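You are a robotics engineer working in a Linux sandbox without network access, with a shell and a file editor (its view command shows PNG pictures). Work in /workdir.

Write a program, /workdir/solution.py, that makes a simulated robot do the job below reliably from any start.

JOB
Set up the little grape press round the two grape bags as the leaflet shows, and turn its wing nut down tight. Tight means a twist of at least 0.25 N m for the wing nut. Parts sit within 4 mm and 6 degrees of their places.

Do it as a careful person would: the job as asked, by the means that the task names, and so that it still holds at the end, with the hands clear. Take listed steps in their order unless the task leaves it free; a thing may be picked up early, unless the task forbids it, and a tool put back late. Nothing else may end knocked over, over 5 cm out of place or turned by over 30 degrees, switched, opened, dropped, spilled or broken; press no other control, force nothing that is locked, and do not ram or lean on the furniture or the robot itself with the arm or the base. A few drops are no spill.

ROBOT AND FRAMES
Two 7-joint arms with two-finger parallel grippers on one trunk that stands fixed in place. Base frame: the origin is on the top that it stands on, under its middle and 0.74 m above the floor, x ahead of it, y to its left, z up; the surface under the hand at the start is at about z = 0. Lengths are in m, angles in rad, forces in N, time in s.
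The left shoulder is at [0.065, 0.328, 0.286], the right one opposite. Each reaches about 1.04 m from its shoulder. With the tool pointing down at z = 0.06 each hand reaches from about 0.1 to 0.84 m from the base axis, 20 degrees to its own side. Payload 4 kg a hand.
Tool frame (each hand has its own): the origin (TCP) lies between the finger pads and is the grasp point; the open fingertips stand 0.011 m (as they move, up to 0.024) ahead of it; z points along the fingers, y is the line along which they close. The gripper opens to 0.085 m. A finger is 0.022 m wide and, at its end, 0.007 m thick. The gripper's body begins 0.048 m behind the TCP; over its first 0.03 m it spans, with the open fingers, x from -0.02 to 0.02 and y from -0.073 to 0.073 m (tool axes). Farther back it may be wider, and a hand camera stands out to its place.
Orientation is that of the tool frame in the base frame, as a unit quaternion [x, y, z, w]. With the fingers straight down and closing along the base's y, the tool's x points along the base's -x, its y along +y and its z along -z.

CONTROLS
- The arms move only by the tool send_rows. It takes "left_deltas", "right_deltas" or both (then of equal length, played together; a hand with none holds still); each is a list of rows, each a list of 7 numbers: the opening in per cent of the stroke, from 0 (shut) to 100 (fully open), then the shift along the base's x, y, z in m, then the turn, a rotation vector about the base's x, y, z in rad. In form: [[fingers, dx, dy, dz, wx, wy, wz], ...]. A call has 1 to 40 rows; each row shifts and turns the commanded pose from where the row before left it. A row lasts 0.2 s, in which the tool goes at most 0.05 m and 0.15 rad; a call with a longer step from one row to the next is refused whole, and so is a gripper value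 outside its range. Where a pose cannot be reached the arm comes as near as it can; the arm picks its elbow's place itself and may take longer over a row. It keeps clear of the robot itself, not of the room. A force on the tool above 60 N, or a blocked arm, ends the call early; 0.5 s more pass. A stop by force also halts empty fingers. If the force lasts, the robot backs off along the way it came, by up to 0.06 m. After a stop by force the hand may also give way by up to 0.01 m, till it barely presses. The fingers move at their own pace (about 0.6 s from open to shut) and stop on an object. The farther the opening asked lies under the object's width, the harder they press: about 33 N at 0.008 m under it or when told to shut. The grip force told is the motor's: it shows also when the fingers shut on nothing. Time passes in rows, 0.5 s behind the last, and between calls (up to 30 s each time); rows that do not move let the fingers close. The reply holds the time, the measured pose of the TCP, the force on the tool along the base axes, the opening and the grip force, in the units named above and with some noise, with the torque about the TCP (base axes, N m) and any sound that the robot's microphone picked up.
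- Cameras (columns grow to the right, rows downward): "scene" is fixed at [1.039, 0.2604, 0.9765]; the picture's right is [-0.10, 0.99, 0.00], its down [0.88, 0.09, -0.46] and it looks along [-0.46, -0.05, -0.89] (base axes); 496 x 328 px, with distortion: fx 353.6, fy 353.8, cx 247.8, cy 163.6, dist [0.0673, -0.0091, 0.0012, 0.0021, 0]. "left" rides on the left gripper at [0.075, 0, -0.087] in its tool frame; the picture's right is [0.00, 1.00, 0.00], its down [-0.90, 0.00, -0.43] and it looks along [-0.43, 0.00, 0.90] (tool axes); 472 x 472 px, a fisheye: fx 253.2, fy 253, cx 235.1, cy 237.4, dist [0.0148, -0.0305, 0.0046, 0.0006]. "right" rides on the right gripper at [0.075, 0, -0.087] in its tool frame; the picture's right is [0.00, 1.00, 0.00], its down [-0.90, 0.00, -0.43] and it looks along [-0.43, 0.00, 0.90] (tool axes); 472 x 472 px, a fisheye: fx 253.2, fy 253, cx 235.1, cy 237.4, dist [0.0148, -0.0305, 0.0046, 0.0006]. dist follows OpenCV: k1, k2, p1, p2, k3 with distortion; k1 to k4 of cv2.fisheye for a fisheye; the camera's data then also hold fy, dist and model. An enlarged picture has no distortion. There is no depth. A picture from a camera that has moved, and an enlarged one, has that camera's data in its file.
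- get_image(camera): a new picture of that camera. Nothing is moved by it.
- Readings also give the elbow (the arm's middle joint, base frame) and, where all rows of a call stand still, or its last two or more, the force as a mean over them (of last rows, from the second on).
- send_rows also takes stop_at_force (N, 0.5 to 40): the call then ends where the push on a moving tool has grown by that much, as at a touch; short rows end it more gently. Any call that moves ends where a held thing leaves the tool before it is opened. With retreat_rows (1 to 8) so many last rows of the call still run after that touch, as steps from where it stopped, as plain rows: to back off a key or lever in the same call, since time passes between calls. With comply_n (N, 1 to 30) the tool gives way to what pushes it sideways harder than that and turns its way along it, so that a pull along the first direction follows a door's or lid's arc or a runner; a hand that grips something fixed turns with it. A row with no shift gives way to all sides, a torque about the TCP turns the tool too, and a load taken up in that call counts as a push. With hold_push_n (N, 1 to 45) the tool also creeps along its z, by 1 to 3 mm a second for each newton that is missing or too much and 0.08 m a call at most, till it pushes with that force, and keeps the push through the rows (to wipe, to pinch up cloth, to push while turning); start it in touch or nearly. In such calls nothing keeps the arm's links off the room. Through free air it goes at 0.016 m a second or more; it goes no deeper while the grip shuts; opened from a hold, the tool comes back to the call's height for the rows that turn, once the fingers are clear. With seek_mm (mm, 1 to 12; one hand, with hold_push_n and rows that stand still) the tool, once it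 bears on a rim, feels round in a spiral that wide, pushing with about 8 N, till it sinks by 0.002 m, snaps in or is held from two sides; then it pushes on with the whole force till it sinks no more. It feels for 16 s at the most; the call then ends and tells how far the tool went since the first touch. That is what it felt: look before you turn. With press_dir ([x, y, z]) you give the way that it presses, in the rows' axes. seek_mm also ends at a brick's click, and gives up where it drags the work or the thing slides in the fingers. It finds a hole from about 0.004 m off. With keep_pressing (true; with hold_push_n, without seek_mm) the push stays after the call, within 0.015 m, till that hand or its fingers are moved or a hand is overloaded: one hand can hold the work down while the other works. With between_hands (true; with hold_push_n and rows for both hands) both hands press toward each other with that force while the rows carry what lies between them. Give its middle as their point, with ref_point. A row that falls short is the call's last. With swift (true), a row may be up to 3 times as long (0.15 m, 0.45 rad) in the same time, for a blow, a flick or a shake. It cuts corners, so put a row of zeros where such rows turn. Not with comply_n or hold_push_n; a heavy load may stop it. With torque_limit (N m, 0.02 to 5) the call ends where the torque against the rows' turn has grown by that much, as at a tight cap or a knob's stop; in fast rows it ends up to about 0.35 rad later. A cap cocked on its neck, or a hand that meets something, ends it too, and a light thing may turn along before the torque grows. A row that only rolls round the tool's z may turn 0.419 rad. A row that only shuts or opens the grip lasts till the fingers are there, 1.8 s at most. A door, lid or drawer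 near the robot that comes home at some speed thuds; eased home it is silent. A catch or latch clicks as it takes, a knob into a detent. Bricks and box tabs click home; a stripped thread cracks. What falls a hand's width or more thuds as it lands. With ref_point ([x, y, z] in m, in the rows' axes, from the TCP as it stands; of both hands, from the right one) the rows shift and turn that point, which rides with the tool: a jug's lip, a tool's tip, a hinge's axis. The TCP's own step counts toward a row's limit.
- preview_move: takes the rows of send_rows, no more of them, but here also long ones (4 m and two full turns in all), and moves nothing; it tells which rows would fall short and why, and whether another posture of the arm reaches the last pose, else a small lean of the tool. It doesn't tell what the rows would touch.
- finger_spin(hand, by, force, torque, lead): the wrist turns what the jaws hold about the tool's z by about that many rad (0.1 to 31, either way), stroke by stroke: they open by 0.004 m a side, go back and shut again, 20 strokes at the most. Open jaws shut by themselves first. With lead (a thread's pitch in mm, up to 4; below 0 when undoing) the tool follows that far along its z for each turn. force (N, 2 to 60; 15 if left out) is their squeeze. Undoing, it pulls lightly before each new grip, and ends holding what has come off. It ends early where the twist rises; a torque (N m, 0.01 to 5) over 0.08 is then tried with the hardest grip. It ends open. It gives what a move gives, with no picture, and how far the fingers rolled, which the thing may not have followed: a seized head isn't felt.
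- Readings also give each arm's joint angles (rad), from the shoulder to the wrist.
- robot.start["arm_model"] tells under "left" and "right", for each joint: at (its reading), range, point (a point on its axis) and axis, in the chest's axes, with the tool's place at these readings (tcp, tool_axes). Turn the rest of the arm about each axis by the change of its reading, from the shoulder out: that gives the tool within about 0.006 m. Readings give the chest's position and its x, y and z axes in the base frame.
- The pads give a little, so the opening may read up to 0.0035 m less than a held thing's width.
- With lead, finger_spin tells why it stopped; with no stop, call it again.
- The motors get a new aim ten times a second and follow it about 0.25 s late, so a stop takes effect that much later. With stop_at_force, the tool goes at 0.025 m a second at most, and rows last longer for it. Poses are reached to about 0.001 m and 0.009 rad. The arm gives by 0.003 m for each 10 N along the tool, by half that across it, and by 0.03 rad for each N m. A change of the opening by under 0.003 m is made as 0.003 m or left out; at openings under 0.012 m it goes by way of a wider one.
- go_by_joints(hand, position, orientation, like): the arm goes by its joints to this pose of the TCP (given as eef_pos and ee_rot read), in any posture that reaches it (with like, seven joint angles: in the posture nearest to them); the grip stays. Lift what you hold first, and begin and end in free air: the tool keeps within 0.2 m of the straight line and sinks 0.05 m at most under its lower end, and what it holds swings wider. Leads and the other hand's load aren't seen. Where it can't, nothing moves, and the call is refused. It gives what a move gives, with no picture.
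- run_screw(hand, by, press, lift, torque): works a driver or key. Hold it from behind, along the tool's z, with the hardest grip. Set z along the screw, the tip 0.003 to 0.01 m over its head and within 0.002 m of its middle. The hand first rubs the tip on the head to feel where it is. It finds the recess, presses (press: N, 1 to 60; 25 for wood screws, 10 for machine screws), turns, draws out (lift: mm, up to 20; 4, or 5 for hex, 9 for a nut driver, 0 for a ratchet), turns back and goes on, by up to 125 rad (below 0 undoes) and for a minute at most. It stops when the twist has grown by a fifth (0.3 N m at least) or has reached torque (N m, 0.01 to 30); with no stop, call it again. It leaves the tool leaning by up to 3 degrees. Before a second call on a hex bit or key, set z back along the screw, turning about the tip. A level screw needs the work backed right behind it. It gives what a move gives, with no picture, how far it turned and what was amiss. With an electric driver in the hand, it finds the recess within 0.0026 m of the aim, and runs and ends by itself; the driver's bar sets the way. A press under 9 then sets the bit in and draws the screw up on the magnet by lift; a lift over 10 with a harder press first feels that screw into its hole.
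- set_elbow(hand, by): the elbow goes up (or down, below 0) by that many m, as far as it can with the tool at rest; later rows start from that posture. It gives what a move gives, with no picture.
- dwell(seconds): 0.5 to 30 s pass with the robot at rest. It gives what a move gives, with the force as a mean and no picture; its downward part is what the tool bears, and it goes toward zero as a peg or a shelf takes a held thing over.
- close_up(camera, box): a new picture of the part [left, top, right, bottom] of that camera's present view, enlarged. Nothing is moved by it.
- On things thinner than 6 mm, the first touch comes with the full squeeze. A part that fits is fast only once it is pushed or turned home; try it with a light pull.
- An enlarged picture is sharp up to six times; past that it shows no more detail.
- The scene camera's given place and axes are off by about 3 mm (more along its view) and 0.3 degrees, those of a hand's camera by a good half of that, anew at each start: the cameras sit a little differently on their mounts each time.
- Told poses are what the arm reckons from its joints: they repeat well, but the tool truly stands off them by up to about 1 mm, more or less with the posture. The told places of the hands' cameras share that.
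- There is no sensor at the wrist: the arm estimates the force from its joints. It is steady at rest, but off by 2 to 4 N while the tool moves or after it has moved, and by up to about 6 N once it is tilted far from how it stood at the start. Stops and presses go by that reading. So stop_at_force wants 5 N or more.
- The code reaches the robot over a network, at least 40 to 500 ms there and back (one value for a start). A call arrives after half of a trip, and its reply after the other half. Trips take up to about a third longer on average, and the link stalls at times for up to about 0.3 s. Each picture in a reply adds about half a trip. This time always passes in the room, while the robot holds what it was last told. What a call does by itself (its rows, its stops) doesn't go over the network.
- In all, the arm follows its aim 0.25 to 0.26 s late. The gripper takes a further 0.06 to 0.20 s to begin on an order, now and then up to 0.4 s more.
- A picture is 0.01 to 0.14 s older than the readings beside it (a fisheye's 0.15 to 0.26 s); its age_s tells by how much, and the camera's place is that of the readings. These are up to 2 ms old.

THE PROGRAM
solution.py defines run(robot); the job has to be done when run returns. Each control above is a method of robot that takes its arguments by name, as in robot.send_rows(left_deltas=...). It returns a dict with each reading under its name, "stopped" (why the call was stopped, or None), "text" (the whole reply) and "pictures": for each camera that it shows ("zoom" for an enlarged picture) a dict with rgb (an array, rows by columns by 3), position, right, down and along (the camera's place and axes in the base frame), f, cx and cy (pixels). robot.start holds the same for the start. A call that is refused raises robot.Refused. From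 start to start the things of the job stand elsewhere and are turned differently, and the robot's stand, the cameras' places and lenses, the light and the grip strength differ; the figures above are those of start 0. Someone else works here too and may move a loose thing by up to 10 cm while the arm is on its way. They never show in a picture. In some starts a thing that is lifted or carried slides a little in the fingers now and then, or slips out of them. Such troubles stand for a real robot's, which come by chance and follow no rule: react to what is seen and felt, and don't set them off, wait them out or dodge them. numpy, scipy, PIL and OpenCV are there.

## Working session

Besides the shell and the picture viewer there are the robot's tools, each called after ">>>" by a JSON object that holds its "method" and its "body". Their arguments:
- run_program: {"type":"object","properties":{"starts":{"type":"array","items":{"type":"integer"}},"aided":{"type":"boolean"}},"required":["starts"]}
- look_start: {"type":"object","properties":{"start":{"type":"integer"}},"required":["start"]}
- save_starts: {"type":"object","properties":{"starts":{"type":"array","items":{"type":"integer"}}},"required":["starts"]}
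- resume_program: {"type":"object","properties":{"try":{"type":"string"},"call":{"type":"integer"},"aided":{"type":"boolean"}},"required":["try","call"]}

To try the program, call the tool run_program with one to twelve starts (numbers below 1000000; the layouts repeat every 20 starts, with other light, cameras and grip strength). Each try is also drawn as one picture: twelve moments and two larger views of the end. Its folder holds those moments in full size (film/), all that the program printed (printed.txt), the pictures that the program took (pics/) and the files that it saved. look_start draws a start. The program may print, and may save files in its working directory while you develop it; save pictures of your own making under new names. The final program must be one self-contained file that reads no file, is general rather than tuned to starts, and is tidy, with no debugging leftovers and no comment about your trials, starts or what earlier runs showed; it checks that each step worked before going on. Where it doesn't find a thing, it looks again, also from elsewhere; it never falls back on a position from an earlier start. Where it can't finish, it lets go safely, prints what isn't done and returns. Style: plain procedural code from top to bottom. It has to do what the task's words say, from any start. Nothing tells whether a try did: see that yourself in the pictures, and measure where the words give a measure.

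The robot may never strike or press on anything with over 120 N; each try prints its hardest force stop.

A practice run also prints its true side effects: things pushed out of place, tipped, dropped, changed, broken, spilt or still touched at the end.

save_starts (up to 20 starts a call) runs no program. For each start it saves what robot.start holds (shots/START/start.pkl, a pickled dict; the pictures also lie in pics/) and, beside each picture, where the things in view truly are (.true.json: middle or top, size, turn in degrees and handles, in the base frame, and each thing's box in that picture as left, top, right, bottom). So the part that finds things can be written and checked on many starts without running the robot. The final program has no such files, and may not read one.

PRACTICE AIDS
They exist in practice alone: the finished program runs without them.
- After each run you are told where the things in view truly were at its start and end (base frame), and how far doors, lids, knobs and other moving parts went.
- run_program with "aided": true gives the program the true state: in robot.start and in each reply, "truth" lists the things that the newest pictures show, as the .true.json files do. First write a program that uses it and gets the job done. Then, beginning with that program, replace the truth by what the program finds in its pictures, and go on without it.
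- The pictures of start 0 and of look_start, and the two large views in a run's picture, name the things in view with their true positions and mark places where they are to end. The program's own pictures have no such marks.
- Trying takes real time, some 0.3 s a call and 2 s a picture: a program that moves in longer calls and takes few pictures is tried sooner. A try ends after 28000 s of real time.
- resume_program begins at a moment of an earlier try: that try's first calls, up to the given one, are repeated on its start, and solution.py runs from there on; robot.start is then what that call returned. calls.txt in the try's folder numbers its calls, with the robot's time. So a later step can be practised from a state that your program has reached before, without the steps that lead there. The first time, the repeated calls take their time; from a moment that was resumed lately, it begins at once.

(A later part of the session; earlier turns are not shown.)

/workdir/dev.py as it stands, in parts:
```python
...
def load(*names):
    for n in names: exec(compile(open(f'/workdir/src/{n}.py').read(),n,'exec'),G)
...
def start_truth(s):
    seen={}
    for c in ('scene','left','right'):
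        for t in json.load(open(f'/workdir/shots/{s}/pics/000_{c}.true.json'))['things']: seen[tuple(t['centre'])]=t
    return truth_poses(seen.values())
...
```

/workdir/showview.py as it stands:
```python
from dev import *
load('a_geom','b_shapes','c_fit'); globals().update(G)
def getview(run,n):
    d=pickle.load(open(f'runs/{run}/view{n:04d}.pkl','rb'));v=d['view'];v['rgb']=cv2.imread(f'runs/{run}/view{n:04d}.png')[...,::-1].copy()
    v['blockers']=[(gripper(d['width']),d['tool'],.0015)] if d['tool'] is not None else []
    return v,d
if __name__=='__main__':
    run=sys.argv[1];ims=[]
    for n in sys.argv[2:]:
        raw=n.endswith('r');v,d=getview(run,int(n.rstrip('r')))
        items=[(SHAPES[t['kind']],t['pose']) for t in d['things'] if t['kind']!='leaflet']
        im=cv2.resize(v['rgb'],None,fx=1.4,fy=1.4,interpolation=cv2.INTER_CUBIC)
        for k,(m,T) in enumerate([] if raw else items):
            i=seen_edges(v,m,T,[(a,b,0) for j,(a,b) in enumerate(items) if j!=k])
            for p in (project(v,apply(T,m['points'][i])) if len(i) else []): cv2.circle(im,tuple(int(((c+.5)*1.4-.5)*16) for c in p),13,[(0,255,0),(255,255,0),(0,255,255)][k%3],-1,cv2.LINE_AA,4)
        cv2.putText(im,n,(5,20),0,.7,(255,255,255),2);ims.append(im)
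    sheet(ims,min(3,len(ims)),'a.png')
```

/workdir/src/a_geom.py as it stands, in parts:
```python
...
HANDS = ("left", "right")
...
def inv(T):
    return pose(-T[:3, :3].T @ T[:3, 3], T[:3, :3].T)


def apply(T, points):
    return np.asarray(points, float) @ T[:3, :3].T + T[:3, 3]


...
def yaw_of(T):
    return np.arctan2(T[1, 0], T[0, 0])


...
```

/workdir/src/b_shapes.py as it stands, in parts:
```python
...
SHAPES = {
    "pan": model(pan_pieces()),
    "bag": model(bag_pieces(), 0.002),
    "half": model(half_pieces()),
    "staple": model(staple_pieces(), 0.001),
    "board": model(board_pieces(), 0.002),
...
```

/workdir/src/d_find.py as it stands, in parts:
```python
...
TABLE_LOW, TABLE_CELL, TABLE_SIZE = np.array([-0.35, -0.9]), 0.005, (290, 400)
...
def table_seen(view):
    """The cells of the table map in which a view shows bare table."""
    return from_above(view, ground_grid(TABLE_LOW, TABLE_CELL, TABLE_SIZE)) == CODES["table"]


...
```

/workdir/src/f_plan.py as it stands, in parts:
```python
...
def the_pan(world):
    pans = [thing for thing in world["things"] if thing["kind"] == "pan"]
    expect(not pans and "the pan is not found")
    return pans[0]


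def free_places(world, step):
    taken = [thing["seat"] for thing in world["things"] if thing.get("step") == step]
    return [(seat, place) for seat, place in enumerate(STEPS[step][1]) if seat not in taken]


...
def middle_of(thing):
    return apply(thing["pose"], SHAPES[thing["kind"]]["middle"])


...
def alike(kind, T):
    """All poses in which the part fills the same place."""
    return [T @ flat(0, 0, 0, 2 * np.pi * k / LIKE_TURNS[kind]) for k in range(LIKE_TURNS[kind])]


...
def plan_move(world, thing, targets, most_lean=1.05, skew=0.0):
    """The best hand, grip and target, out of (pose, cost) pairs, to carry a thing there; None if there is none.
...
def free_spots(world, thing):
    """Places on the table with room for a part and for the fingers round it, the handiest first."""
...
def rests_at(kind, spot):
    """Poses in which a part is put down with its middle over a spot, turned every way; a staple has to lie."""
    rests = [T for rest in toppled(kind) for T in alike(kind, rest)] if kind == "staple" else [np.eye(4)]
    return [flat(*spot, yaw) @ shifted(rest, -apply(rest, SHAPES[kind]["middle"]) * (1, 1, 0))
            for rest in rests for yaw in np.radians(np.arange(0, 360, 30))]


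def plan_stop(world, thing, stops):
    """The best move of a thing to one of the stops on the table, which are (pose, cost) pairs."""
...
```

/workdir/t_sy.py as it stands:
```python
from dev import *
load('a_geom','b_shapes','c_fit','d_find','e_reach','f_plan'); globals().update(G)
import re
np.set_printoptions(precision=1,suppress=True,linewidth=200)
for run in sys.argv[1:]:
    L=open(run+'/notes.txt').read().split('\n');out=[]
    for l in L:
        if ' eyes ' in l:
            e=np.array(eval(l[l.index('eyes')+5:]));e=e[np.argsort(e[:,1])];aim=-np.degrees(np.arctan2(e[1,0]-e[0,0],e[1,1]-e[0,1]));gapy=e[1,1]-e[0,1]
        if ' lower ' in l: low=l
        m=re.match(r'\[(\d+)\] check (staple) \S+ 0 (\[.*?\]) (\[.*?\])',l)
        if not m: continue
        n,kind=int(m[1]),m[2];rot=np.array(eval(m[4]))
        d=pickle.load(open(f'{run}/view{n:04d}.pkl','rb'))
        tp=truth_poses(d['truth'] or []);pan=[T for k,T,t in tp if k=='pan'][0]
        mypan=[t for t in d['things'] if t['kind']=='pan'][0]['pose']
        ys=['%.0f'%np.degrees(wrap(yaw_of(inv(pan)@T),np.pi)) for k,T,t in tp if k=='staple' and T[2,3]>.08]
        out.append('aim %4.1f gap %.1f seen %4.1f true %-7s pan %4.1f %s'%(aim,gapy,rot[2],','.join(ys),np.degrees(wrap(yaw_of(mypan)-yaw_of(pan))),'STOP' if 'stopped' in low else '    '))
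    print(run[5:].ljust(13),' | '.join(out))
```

```bash
cd /workdir && cat src/d_find.py | sed -n 1,170p; python t_sy.py runs/030_start* | tail -30
```

```text
# ---------------------------------------------------------------- finding things by colour and outline

# log(red / green), log(blue / green) and log(green), each against the table's, and how much they spread
COLOURS = {"table": ((0, 0, -0.15), (0.06, 0.05, 0.45)), "red": ((0.95, -0.14, -0.6), (0.16, 0.08, 0.6)),
           "purple": ((0.6, 0.08, -0.5), (0.13, 0.06, 0.6)), "wood": ((0.48, -0.39, -0.3), (0.09, 0.09, 0.55)),
           "yellow": ((0.48, -0.9, 0), (0.12, 0.18, 0.55)), "dark": ((0.19, -0.11, -0.8), (0.07, 0.06, 0.35)),
           "pale": ((0.24, -0.19, 0.25), (0.06, 0.07, 0.3))}
CODES = {name: code for code, name in enumerate(COLOURS)}
LOOKS = {"pan": ("red",), "bag": ("purple",), "half": ("wood", "dark"), "staple": ("yellow",), "board": ("wood",),
         "block": ("wood",), "plate": ("dark",), "nut": ("red",), "holder": ("wood", "yellow")}
YAWS = {"pan": range(0, 360, 6), "half": range(0, 360, 10), "board": range(0, 360, 10), "plate": (0,)}
TABLE_LOW, TABLE_CELL, TABLE_SIZE = np.array([-0.35, -0.9]), 0.005, (290, 400)


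def colours_at(view, points):
    """The code of the colour that a view shows at each point; -1 outside of the picture."""
    if "shades" not in view:
        rgb = cv2.GaussianBlur(view["rgb"].astype(np.float32), (0, 0), 0.6) + 4
        blue = rgb[(rgb[..., 2] > 1.25 * rgb[..., 0]) & (rgb[..., 1] > 40)]
        red, green, blue = np.moveaxis(np.log(rgb / (np.median(blue, 0) if len(blue) else 100)), 2, 0)
        view["shades"] = np.dstack([red - green, blue - green, green])
    pixels = project(view, points.reshape(-1, 3))
    shades = sample(view["shades"], pixels)
    misfits = [(((shades - mean) / spread) ** 2).sum(1) for mean, spread in np.float32(list(COLOURS.values()))]
    return np.where(in_picture(view, pixels), np.argmin(misfits, 0), -1).reshape(points.shape[:-1])


def ground_grid(low, cell, size):
    return np.dstack([low + cell * np.moveaxis(np.mgrid[:size[0], :size[1]], 0, 2), np.zeros(size)])


def from_above(view, grid, blockers=()):
    """The colours of a view laid out over the table top; -1 where a known thing hides it."""
    codes, coarse = colours_at(view, grid), grid[1::3, 1::3]
    covered = hidden(coarse.reshape(-1, 3), view["pose"][:3, 3], [*blockers, *view["blockers"]])
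    covered = cv2.resize(covered.reshape(coarse.shape[:2]).astype(np.float32), codes.shape[::-1])
    return np.where(covered > 0.2, -1, codes)


def shadow(shape, T, eye, cell):
    """A model's outline as it covers the table from the eye: a mask, and the place of its first cell."""
    def cast(points):
        points = apply(T, points)
        return eye[:2] + (points[:, :2] - eye[:2]) * eye[2] / np.maximum(eye[2] - points[:, 2:], 0.3 * eye[2])

    pieces = [piece for piece in shape["pieces"] if piece["colour"] not in (None, "pale")]
    corners = cast(np.concatenate([piece["corners"] for piece in pieces]))
    low = corners.min(0) - 6 * cell
    mask = np.zeros((np.ptp(corners, axis=0) / cell).astype(int) + 13, np.uint8)
    for piece in pieces:
        for ring in [piece["corners"]] if piece["solid"] else piece["rings"]:
            cells = np.rint(16 * (cast(ring) - low)[:, ::-1] / cell).astype(np.int32)
            cv2.fillPoly(mask, [cv2.convexHull(cells) if piece["solid"] else cells], 1, shift=4)
    return mask, low


def match_blob(kind, rests, eye, codes, blob, low, cell):
    """Poses in which a part would explain a patch of its colour: score, pose and the cells that it claims."""
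    shape, own = SHAPES[kind], np.isin(codes, [CODES[name] for name in LOOKS[kind]])
    cases = [own, codes == CODES["table"], codes == -1, codes == CODES["pale"]]
    inside = np.select(cases, [1, -1, 0, -0.5], -0.2).astype(np.float32)
    around = np.select(cases, [-1, 1, 0, 0], 0.8 if kind == "staple" else 0.4).astype(np.float32)
    spot, found = low + cell * blob.mean(0), []
    for T in (flat(0, 0, 0, np.radians(yaw)) @ rest for rest in rests
              for yaw in (YAWS.get(kind, range(0, 180, 10)) if rest[2, 2] > 0.99 else range(0, 360, 10))):
        middle = apply(T, shape["middle"] * (1, 1, 0.5 if kind == "pan" else 1))
        shrink = 1 - middle[2] / eye[2]
        T = shifted(T, np.r_[eye[:2] + (spot - eye[:2]) * shrink - middle[:2], 0])
        mask, corner = shadow(shape, T, eye, cell)
        if not 0.12 < len(blob) / mask.sum() < 25:
            continue
        core = cv2.erode(mask, np.ones((2, 2), np.uint8)) if mask.sum() > 60 else mask
        band = cv2.dilate(mask, np.ones((7, 7), np.uint8)) - mask
        slack = np.maximum(np.ptp(blob, axis=0) - mask.shape, 0) // 2 + np.array(mask.shape) // 4 + 3
        a = np.maximum(np.rint((corner - low) / cell).astype(int) - slack, 0)
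        window = tuple(slice(i, i + n) for i, n in zip(a, mask.shape + 2 * slack))
        if (np.array(inside[window].shape) < mask.shape).any():
            continue
        scores = sum(cv2.matchTemplate(signs[window], np.float32(weights / weights.sum() / 2), cv2.TM_CCORR)
                     for signs, weights in ((inside, core), (around, band)))
        at = a + np.unravel_index(scores.argmax(), scores.shape)
        cells = tuple((np.argwhere(mask) + at).T)
        found.append((scores.max(), kind, shifted(T, np.r_[(low + cell * at - corner) * shrink, 0]),
                      tuple(index[own[cells]] for index in cells)))
    return found


def find_things(view, wanted, centre, size, cell, blockers=()):
    """What a view shows, out to size from the centre, of the wanted kinds (each with the ways that it may rest)."""
    low, count = np.asarray(centre)[:2] - size, int(2 * size / cell)
    codes, guesses = from_above(view, ground_grid(low, cell, (count, count)), blockers), []
    near_table = cv2.dilate((codes == CODES["table"]).astype(np.uint8), np.ones((int(0.06 / cell),) * 2, np.uint8))
    for kind, rests in wanted.items():
        patches = cv2.morphologyEx((codes == CODES[LOOKS[kind][0]]).astype(np.uint8), cv2.MORPH_OPEN, np.ones((2, 2)))
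        patches = cv2.morphologyEx(patches, cv2.MORPH_CLOSE, np.ones((5, 5) if kind == "half" else (2, 2)))
        _, labels, stats, _ = cv2.connectedComponentsWithStats(patches)
        least_area = 0.02 * SHAPES[kind]["radius"] ** 2 + 1e-4
        for label in np.flatnonzero(stats[1:, cv2.CC_STAT_AREA] * cell ** 2 > least_area):
            blob = np.argwhere(labels == label + 1)
            if near_table[tuple(blob.T)].mean() > (0.3 if kind == "pan" else 0.6):
                guesses += match_blob(kind, rests, view["pose"][:3, 3], codes, blob, low, cell)
    claimed, found = np.zeros((2, *codes.shape), bool), []
    for score, kind, T, cells in sorted(guesses, key=lambda guess: -guess[0]):
        taken = claimed[int(kind == "staple")]
        if score > 0.4 and len(cells[0]) and taken[cells].mean() < 0.25:
            taken[cells] = True
            found.append({"kind": kind, "pose": T, "score": float(score)})
    return found


def table_seen(view):
    """The cells of the table map in which a view shows bare table."""
    return from_above(view, ground_grid(TABLE_LOW, TABLE_CELL, TABLE_SIZE)) == CODES["table"]


def on_table(table, points):
    cells = np.clip(np.rint((points[..., :2] - TABLE_LOW) / TABLE_CELL).astype(int), 0, np.array(TABLE_SIZE) - 1)
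    return table[cells[..., 0], cells[..., 1]]


def table_top(bare):
    """The whole of the table, from the cells that were seen bare."""
    patches = cv2.morphologyEx(np.uint8(bare), cv2.MORPH_OPEN, np.ones((5, 5)))
    _, labels, stats, _ = cv2.connectedComponentsWithStats(patches)
    cells = np.argwhere((labels > 0) & (stats[labels, cv2.CC_STAT_AREA] > 500))[:, ::-1]
    top = np.zeros(TABLE_SIZE, np.uint8)
    if len(cells):
        cv2.fillPoly(top, [cv2.convexHull(np.int32(cells))], 1)
    return cv2.erode(top, np.ones((7, 7), np.uint8)) > 0


def find_leaflet(views, table):
    """The leaflet: a pale sheet with rows of drawings that rises from a straight line on the table."""
    def placed(guesses, points):
        c, s = np.cos(guesses[:, 2:]), np.sin(guesses[:, 2:])
        return np.dstack([guesses[:, :1] + c * points[:, 0] - s * points[:, 1],
                          guesses[:, 1:2] + s * points[:, 0] + c * points[:, 1], 0 * c + points[:, 2]])

    def on_foot(guesses):
        front, back = (placed(guesses, np.c_[np.linspace(-0.19, 0.19, 7), np.full(7, y), np.zeros(7)])
                       for y in (-0.115, -0.08))
        return on_table(table, front).mean(1) - on_table(table, back).mean(1)

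    def rated(guesses):
        total = on_foot(guesses)
        for view in views:
            paper, ink = (colours_at(view, placed(guesses, points)) for points in (blanks, drawings))
            total += 0.5 * ((paper == CODES["pale"]).mean(1) - (paper == CODES["table"]).mean(1)
                            + np.isin(ink, (CODES["red"], CODES["wood"])).mean(1)
                            - np.isin(ink, (CODES["pale"], CODES["table"])).mean(1))
        return total

    drawings = np.array([piece["middle"] for piece in SHAPES["leaflet"]["pieces"] if piece["colour"] == "print"])
    blanks = apply(LEAFLET_FACE, [(x, y, 0) for x in (-0.2, -0.103, 0, 0.1, 0.2) for y in (0.015, 0.11, 0.2, 0.295)])
    guesses = np.mgrid[-0.15:0.9:0.015, -0.7:0.9:0.015, 0:2 * np.pi:np.pi / 30].reshape(3, -1).T
    guesses = guesses[np.argsort(-on_foot(guesses))[:8000]]
    for step in (0.007, 0.003):
        best = guesses[np.argsort(-rated(guesses))[:12]]
        guesses = (best[:, None] + np.mgrid[-2:3, -2:3, -2:3].reshape(3, -1).T * (step, step, 4 * step)).reshape(-1, 3)
    scores = rated(guesses)
    x, y, yaw = guesses[scores.argmax()]
    return {"kind": "leaflet", "pose": flat(x, y, 0, yaw), "score": scores.max()}
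030_start125  aim -0.7 gap 23.6 seen  0.0 true 0       pan -0.5      | aim -1.3 gap 21.5 seen -0.7 true -1,0    pan -0.5     
030_start126  aim  0.7 gap 21.7 seen -0.4 true 0       pan -0.1     
030_start127  aim -1.1 gap 22.3 seen -0.8 true 0       pan -0.2      | aim  1.0 gap 21.0 seen  0.1 true -1,0    pan -0.6     
030_start128  aim  0.3 gap 23.3 seen  0.5 true 0       pan -0.3      | aim -1.4 gap 22.5 seen -0.0 true 0,0     pan -0.2     
030_start130  aim -2.4 gap 23.5 seen -0.0 true 0       pan -0.7      | aim -0.4 gap 22.2 seen -0.9 true 0,-1    pan -1.0     
030_start131  aim -1.1 gap 21.5 seen  0.8 true 1       pan  0.4      | aim  0.4 gap 22.5 seen  0.0 true 1,0     pan -0.3     
030_start132  aim  3.8 gap 24.9 seen  0.6 true 0       pan -0.2      | aim  2.6 gap 21.8 seen  0.4 true 1,0     pan  0.4     
030_start134  aim -4.2 gap 23.1 seen -0.2 true 1       pan  0.9      | aim -2.9 gap 21.8 seen  0.1 true 1,0     pan -0.1     
030_start135  aim -3.9 gap 21.8 seen  0.6 true 0       pan -0.8      | aim -2.0 gap 22.3 seen  0.5 true 0,0     pan -0.6     
030_start137  aim  0.3 gap 24.0 seen -0.2 true -1      pan -0.7      | aim -1.6 gap 21.9 seen -0.1 true -1,-1   pan -0.5     
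```

```bash
cd /workdir && cat dev.py; cat t_lying.py | head -60; python showview.py 030_start126 156 158r 158
```

```text
import pickle,json,glob,sys,time
from PIL import Image
def load(*names):
    for n in names: exec(compile(open(f'/workdir/src/{n}.py').read(),n,'exec'),G)
G={}
def mkview(pic,cam=None):
    import numpy as np
    from scipy.spatial.transform import Rotation
    v=dict(pic); R=Rotation.from_matrix(np.stack([pic['right'],pic['down'],pic['along']],1)).as_matrix()
    v['pose']=G['pose'](pic['position'],R); v['camera']=cam
    return v
def overlay(view,items,sc=2,blockers=()):
    import numpy as np,cv2
    im=cv2.resize(view['rgb'],None,fx=sc,fy=sc,interpolation=cv2.INTER_CUBIC)
    for k,(m,T) in enumerate(items):
        i=G['seen_edges'](view,m,T,blockers)
        if not len(i): continue
        for p in G['project'](view,G['apply'](T,m['points'][i])):
            cv2.circle(im,(int(((p[0]+.5)*sc-.5)*16),int(((p[1]+.5)*sc-.5)*16)),int(8*sc),[(0,255,0),(255,255,0),(0,255,255)][k%3],-1,cv2.LINE_AA,4)
    return im
def sheet(ims,cols,name,sc=1):
    w=max(i.shape[1] for i in ims);h=max(i.shape[0] for i in ims)
    M=Image.new('RGB',(w*cols,h*((len(ims)+cols-1)//cols)))
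    for i,m in enumerate(ims): M.paste(Image.fromarray(m),((i%cols)*w,(i//cols)*h))
    if sc!=1: M=M.resize((int(M.width*sc),int(M.height*sc)),Image.LANCZOS)
    M.save('/workdir/v/'+name)
NAME={'press pan':'pan','basket half':'half','staple':'staple','grape bag':'bag','press board':'board','press block':'block','thrust plate':'plate','wing nut':'nut','leaflet':'leaflet'}
def truth_poses(things):
    import numpy as np
    out=[]
    for t in things:
        k=NAME.get(t['name'])
        if not k: continue
        m=G['SHAPES'][k]['middle'] if k!='leaflet' else np.zeros(3)
        out.append((k,G['flat'](*t['centre'][:2],t['foot_top_z'][0],np.radians(t['yaw']))@G['flat'](-m[0],-m[1]),t))
    return out
def start_truth(s):
    seen={}
    for c in ('scene','left','right'):
        for t in json.load(open(f'/workdir/shots/{s}/pics/000_{c}.true.json'))['things']: seen[tuple(t['centre'])]=t
    return truth_poses(seen.values())
def layout(s):
    import numpy as np
    th=[{'kind':k,'pose':T} for k,T,_ in start_truth(s)]
    st=[t['pose'] for t in th if t['kind']=='staple']
    th.append({'kind':'holder','pose':G['flat'](*((st[0]+st[1])[:2,3]/2),0,G['yaw_of'](st[0])+np.pi/2)})
    return th
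from t_plan import *
rng=np.random.default_rng(0)
kind=sys.argv[1]
for s in map(int,sys.argv[2:]):
    th=layout(s);pan=[t for t in th if t['kind']=='pan'][0]['pose'];table=fake_table(th)
    step=[k for k,_ in STEPS].index(kind)
    for k,places in STEPS[:step]:
        for P,t in zip(places,[t for t in th if t['kind']==k]): t['pose']=pan@P
    t=[t for t in th if t['kind']==kind][0];w=W(th,table);spots=free_spots(w,t);out=[]
    for n in range(4):
        t['pose']=flat(*spots[n%len(spots)],rng.uniform(0,6.3))@toppled(kind)[n%len(toppled(kind))];t0=time.time()
        p=plan_part(w,[t],[(T,0) for T in alike(kind,pan@STEPS[step][1][n%2])])
        out.append('None' if not p else '%s%.1f lean%.2f %s'%(p['hand'][0],p['cost'],np.arccos(-(t['pose']@p['take'])[2,2]),'RELAY' if 'stop' in p else ''));out.append('%.0fs'%(time.time()-t0))
    print(s,out,flush=True)Traceback (most recent call last):
  File "/workdir/showview.py", line 10, in <module>
    raw=n.endswith('r');v,d=getview(run,int(n.rstrip('r')))
                            ~~~~~~~^^^^^^^^^^^^^^^^^^^^^^^^
  File "/workdir/showview.py", line 4, in getview
    d=pickle.load(open(f'runs/{run}/view{n:04d}.pkl','rb'));v=d['view'];v['rgb']=cv2.imread(f'runs/{run}/view{n:04d}.png')[...,::-1].copy()
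                  ~~~~^^^^^^^^^^^^^^^^^^^^^^^^^^^^^^^^^^^^
FileNotFoundError: [Errno 2] No such file or directory: 'runs/030_start126/view0156.pkl'
```

View /workdir/v/a.png

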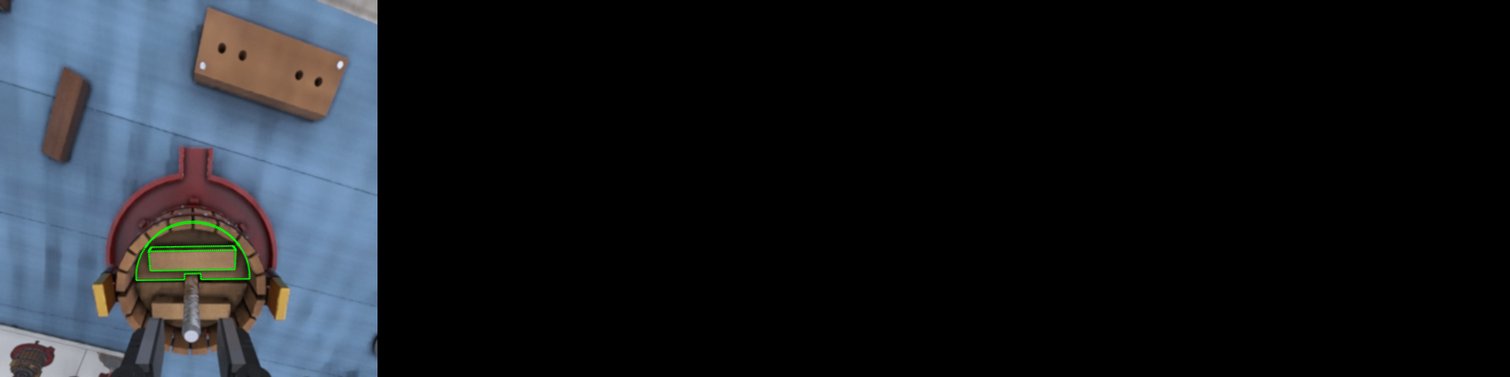

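```bash
cd /workdir && ls runs/030_start126 | grep png | grep -E "view01[5-7]"; cat t_plan.py | head -30
cat > t_state.py <<'E'
from showview import *
load('d_find','e_reach','f_plan'); globals().update(G)
def state(run,n):
    bare=np.zeros(TABLE_SIZE,bool)
    for f in sorted(glob.glob(f'runs/{run}/view*.pkl'))[:8]:
        v,d=getview(run,int(f[-8:-4])); v['blockers'].append((SHAPES['robot'],np.eye(4),0)); bare|=table_seen(v)
    v,d=getview(run,n)
    return {'things':d['things'],'bare':bare,'failures':{h:[] for h in HANDS}},v,d
E
cat > t_126.py <<'E'
from t_state import *
w,v,d=state('030_start126',162)
st=[t for t in w['things'] if t['kind']=='staple' and 'step' not in t][0]
pan=the_pan(w)['pose'];print(st['pose'].round(3),np.degrees(yaw_of(pan)))
print([(t['kind'],middle_of(t).round(3).tolist()) for t in w['things']])
targets=[(T,0) for _,P in free_places(w,2) for T in alike('staple',pan@P)]
print('direct',plan_move(w,st,targets))
spots=free_spots(w,st);print(spots)
rest=dict(w,things=[t for t in w['things'] if t is not st])
for spot in spots[:2]:
    on=[(T,plan_move(rest,dict(st,pose=T),targets)) for T in rests_at('staple',spot)]
    print([m and round(m['cost'],1) for T,m in on])
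    p=plan_stop(w,st,[(T,m['cost']) for T,m in on if m]);print(p and p['cost'])
    p=plan_stop(w,st,[(T,0) for T,m in on]);print(p and p['cost'])
E
python t_126.py; python showview.py 030_start126 162 164r
```

```text
view0153.png
view0155.png
view0158.png
view0161.png
view0163.png
view0166.png
view0169.png
view0171.png
view0174.png
view0176.png
view0178.png
from dev import *
load('a_geom','b_shapes','c_fit','d_find','e_reach','f_plan'); globals().update(G)
np.set_printoptions(precision=2,suppress=True,linewidth=160)
HOVER = {"bag": 0.03, "half": 0.03, "staple": 0.04, "board": 0.062, "block": 0.034, "plate": 0.062, "nut": 0.024}
PARKED = {"left": np.array([1.3, 0.32, 0.42, 0, 0, 0]), "right": np.array([-1.3, 0.32, 0.42, 0, 0, 0])}
def fake_table(th):
    m=np.zeros(TABLE_SIZE,np.uint8);pts=np.array([(t['pose'][:2,3]-TABLE_LOW)/TABLE_CELL for t in th])[:,::-1].astype(np.int32)
    cv2.fillPoly(m,[cv2.convexHull(pts)],1);return cv2.dilate(m,np.ones((25,25),np.uint8))>0
def W(th,table): return {'things':th,'bare':table,'failures':{'left':[],'right':[]}}
if __name__=='__main__':
  ims=[]
  for s in map(int,sys.argv[1:]):
    th=layout(s);pan=[t for t in th if t['kind']=='pan'][0]['pose'];t0=time.time();out=[];table=fake_table(th);tr=0
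    g0=whole_relief(th);im=np.dstack([np.clip(g0[0]*1500,0,255)]*2+[on_table(table,ground_grid(g0['low'],g0['cell'],g0[0].shape))*90]).astype(np.uint8);im=cv2.resize(im,None,fx=2,fy=2)
    for kind,places in STEPS:
        places=list(places)
        while places:
            drops=(0,.005,.01,.015) if kind=='board' else (0,)
            tg=[(shifted(T,d*UP),200*d,n) for n,P in enumerate(places) for T in alike(kind,pan@P) for d in drops]
            loose=[t for t in th if t['kind']==kind and not t.get('placed')]
            p=plan_part(W(th,table),loose,[x[:2] for x in tg])
            if not p:
                out.append(f'{kind}:NONE{loose[0]["pose"][:2,3]}'); t=loose[0];t['pose']=pan@places.pop(0);t['placed']=1;continue
            t=p['thing'];h=p['hand'];g=p['grip'];t1=time.time()
            goal=p['stop'] if 'stop' in p else tg[p['choice']][0]
            r0=find_route(h,poses_of(h,PARKED[h])[0],above(h,t['pose']@p['take'],.09),skin(gripper(p['opening']))[::3],np.zeros((0,3)),whole_relief(th),table)
            ld=apply(inv(g),skin(SHAPES[kind])[::3])
            r=find_route(h,above(h,t['pose']@p['take'],.04),shifted(goal,HOVER[kind]*UP)@g,skin(gripper(p['width']))[::3],ld,whole_relief([u for u in th if u is not t]),table)
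            tr+=time.time()-t1
            if r:Traceback (most recent call last):
  File "/workdir/t_126.py", line 2, in <module>
    w,v,d=state('030_start126',162)
          ~~~~~^^^^^^^^^^^^^^^^^^^^
  File "/workdir/t_state.py", line 7, in state
    v,d=getview(run,n)
        ~~~~~~~^^^^^^^
  File "/workdir/showview.py", line 4, in getview
    d=pickle.load(open(f'runs/{run}/view{n:04d}.pkl','rb'));v=d['view'];v['rgb']=cv2.imread(f'runs/{run}/view{n:04d}.png')[...,::-1].copy()
                  ~~~~^^^^^^^^^^^^^^^^^^^^^^^^^^^^^^^^^^^^
FileNotFoundError: [Errno 2] No such file or directory: 'runs/030_start126/view0162.pkl'
Traceback (most recent call last):
  File "/workdir/showview.py", line 10, in <module>
    raw=n.endswith('r');v,d=getview(run,int(n.rstrip('r')))
                            ~~~~~~~^^^^^^^^^^^^^^^^^^^^^^^^
  File "/workdir/showview.py", line 4, in getview
    d=pickle.load(open(f'runs/{run}/view{n:04d}.pkl','rb'));v=d['view'];v['rgb']=cv2.imread(f'runs/{run}/view{n:04d}.png')[...,::-1].copy()
                  ~~~~^^^^^^^^^^^^^^^^^^^^^^^^^^^^^^^^^^^^
FileNotFoundError: [Errno 2] No such file or directory: 'runs/030_start126/view0162.pkl'
```

View /workdir/v/a.png

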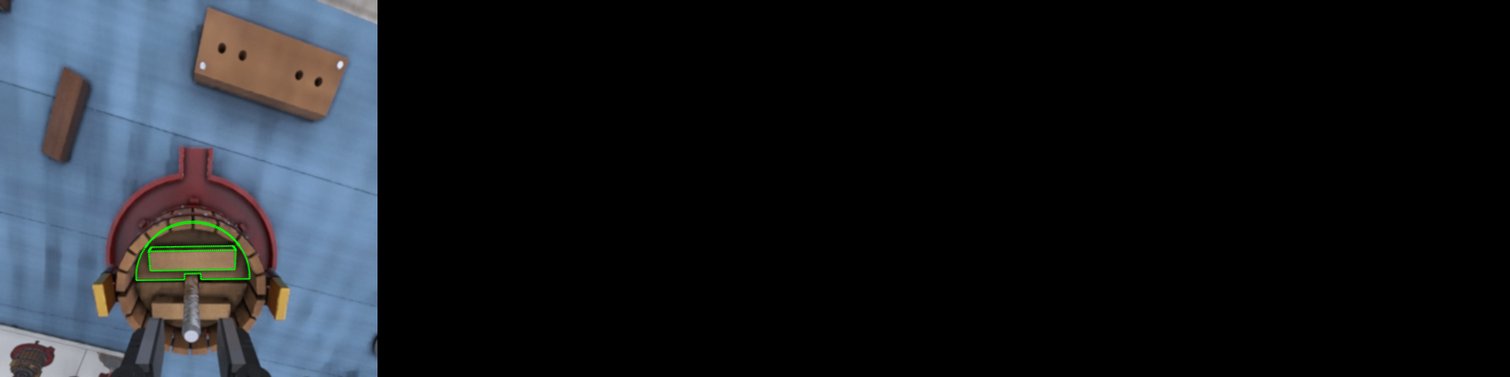

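```bash
cd /workdir && sed -i 's/,162)/,161)/' t_126.py && python t_126.py; python showview.py 030_start126 161 163r 166r
```

```text
[[ 0.019  0.208 -0.978  0.504]
 [-0.001 -0.978 -0.208  0.38 ]
 [-1.     0.005 -0.019  0.006]
 [ 0.     0.     0.     1.   ]] 178.8685162469753
[('bag', [0.364, 0.247, 0.064]), ('bag', [0.365, 0.308, 0.065]), ('plate', [0.197, -0.137, 0.013]), ('block', [0.535, 0.173, 0.011]), ('holder', [0.582, 0.302, 0.014]), ('board', [0.489, 0.656, 0.015]), ('board', [0.463, -0.05, 0.015]), ('block', [0.583, 0.483, 0.011]), ('block', [0.574, -0.001, 0.011]), ('nut', [0.393, 0.818, 0.016]), ('half', [0.364, 0.317, 0.088]), ('pan', [0.364, 0.29, 0.12]), ('staple', [0.449, 0.274, 0.128]), ('staple', [0.476, 0.374, 0.005]), ('half', [0.363, 0.238, 0.089]), ('block', [0.619, 0.635, 0.011]), ('leaflet', [0.087, 0.634, 0.132])]
direct None
[array([0.22, 0.1 , 0.  ]), array([0.376, 0.648, 0.   ]), array([0.472, 0.436, 0.   ]), array([ 0.312, -0.06 ,  0.   ])]
[None, None, None, None, None, None, None, None, None, None, None, None, None, None, None, None, None, None, None, None, None, None, None, None, np.float64(9.7), np.float64(8.7), np.float64(7.6), np.float64(7.5), np.float64(11.4), None, np.float64(7.9), None, None, None, None, np.float64(9.7), np.float64(9.7), np.float64(8.7), np.float64(7.6), np.float64(7.5), np.float64(11.4), None, np.float64(7.9), None, None, None, None, np.float64(9.7)]
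None
7.29524079820355
[None, None, None, None, None, None, None, None, None, None, None, None, None, None, None, None, None, None, None, None, None, None, None, None, np.float64(8.9), np.float64(7.8), np.float64(8.2), np.float64(9.4), None, None, np.float64(9.4), np.float64(8.2), np.float64(7.8), np.float64(9.0), np.float64(9.7), np.float64(9.8), np.float64(8.9), np.float64(7.8), np.float64(8.2), np.float64(9.4), None, None, np.float64(9.4), np.float64(8.2), np.float64(7.8), np.float64(9.0), np.float64(9.7), np.float64(9.8)]
None
7.29524079820355
```

View /workdir/v/a.png

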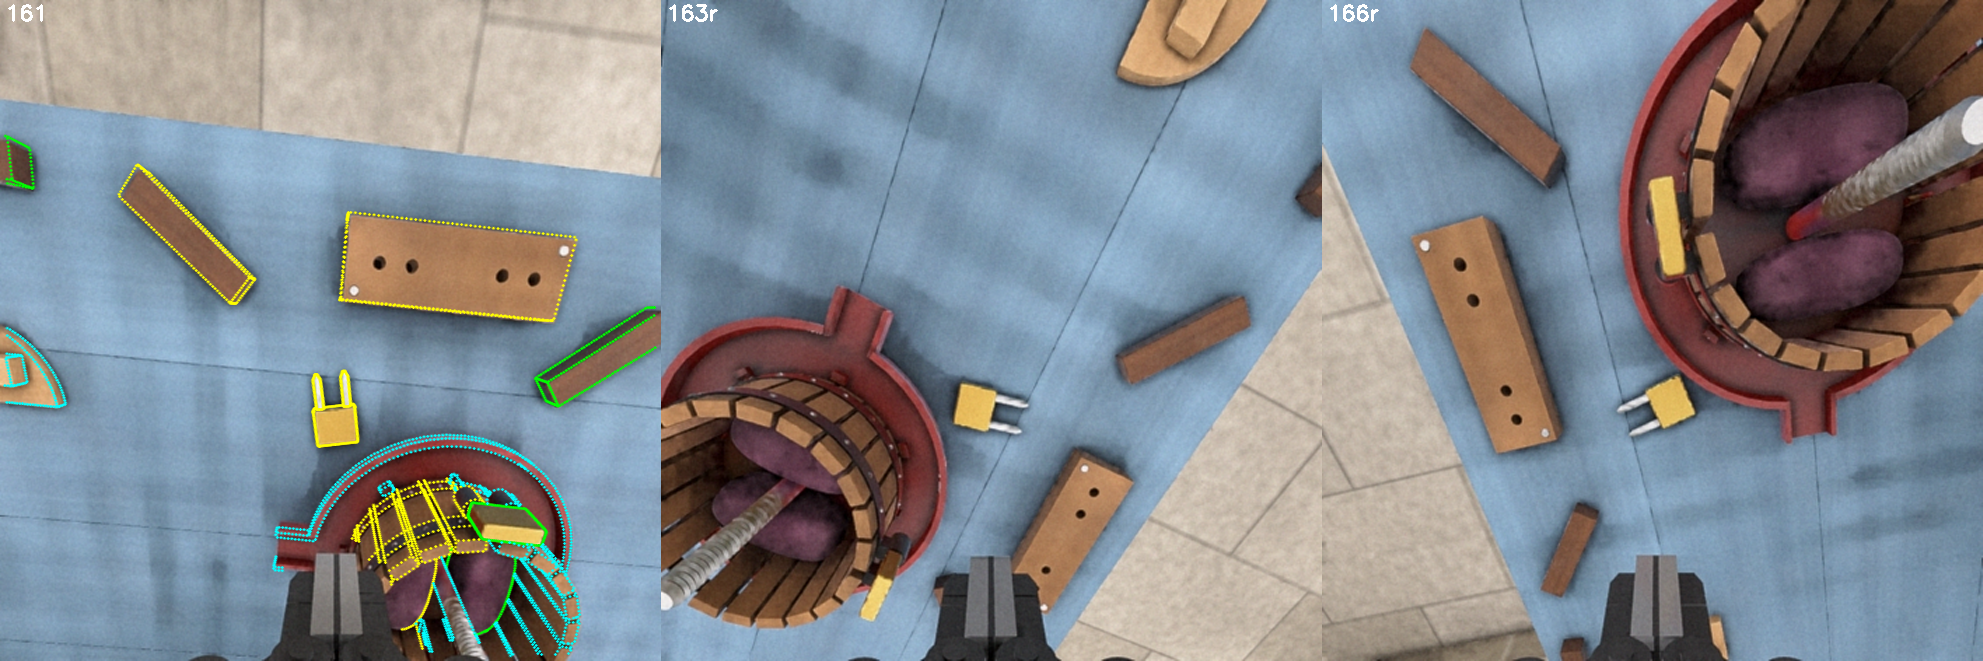

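```bash
cd /workdir && cat ed.py && python - <<'E'
from dev import *
load('a_geom','b_shapes'); globals().update(G)
for s in range(6):
    st=[(T,t) for k,T,t in start_truth(s) if k=='staple']
    print(s,np.linalg.norm(st[0][0][:2,3]-st[1][0][:2,3]).round(4),[t['foot_top_z'] for _,t in st],[t['yaw'] for _,t in st], np.degrees(np.arctan2(*(st[0][0][:2,3]-st[1][0][:2,3])[::-1])).round())
E
python - <<'E'
import sys; sys.path.insert(0,'/workdir')
from showview import *
import glob
for r in sorted(glob.glob('/workdir/runs/030_start*')):
    f=sorted(glob.glob(r+'/view*.pkl'))[16]
    d=pickle.load(open(f,'rb'))
    h=[t for t in d['things'] if t['kind']=='holder'][0]['pose']
    print(r[-3:],[ (inv(h)@t['pose'])[:2,3].round(4).tolist() for t in d['things'] if t['kind']=='staple'],[ (apply(inv(h),t['centre'])[:2]*1000).round(1).tolist() for t in d['truth'] if t['name']=='staple'], set(t['name'] for t in d['truth']) if r.endswith('125') else '')
E
```

```text
def sub(fn, a, b):
    fn='/workdir/src/'+fn+'.py'; s=open(fn).read(); assert s.count(a)==1, (fn,s.count(a),a); open(fn,'w').write(s.replace(a,b))
def cut(fn, a, b, new=''):
    fn='/workdir/src/'+fn+'.py'; s=open(fn).read(); i=s.index(a); j=s.index(b,i) if b else len(s); open(fn,'w').write(s[:i]+new+s[j:]); return s[i:j]
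0 0.0841 [[0.004, 0.061], [0.004, 0.061]] [135.0, 135.0] -135.0
1 0.0834 [[0.004, 0.061], [0.004, 0.061]] [135.0, 135.0] -135.0
2 0.084 [[0.004, 0.061], [0.004, 0.061]] [-180.0, -180.0] -90.0
3 0.0841 [[0.004, 0.061], [0.004, 0.061]] [135.0, 135.0] -135.0
4 0.0841 [[0.004, 0.061], [0.004, 0.061]] [135.0, 135.0] -135.0
5 0.0834 [[0.004, 0.061], [0.004, 0.061]] [135.0, 135.0] -135.0
125 [[0.0422, -0.0007], [-0.0413, -0.0037]] [[-41.3, -2.4], [42.2, -2.4]] {'basket half', 'wing nut', 'press pan', 'press board', 'grape bag', 'staple', 'press block', 'thrust plate'}
126 [[0.0401, 0.0005], [-0.0427, 0.0006]] [[-44.0, 1.7], [40.0, 1.4]] 
127 [[0.0421, -0.0007], [-0.0387, 0.0026]] [[-39.9, 2.1], [44.1, 2.9]] 
128 [[0.0435, -0.0022], [-0.0404, -0.0018]] [[-41.6, -1.4], [42.5, -0.8]] 
130 [[-0.0429, -0.0003], [0.0421, -0.0008]] [[-42.8, -0.6], [40.6, -0.9]] 
131 [[-0.0423, 0.0004], [0.041, -0.0003]] [[-43.1, -0.1], [41.1, 0.4]] 
132 [[0.045, 0.0005], [-0.0414, -0.0015]] [[-40.0, -0.1], [44.0, 0.6]] 
134 [[-0.0427, -0.0015], [0.0403, -0.0021]] [[-44.4, -1.3], [39.7, -1.1]] 
135 [[-0.0413, -0.0019], [0.0431, 0.0013]] [[-41.0, -0.4], [43.0, -0.1]] 
137 [[0.0389, -0.0007], [-0.044, -0.001]] [[-44.9, -0.1], [39.1, 0.2]] 
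```

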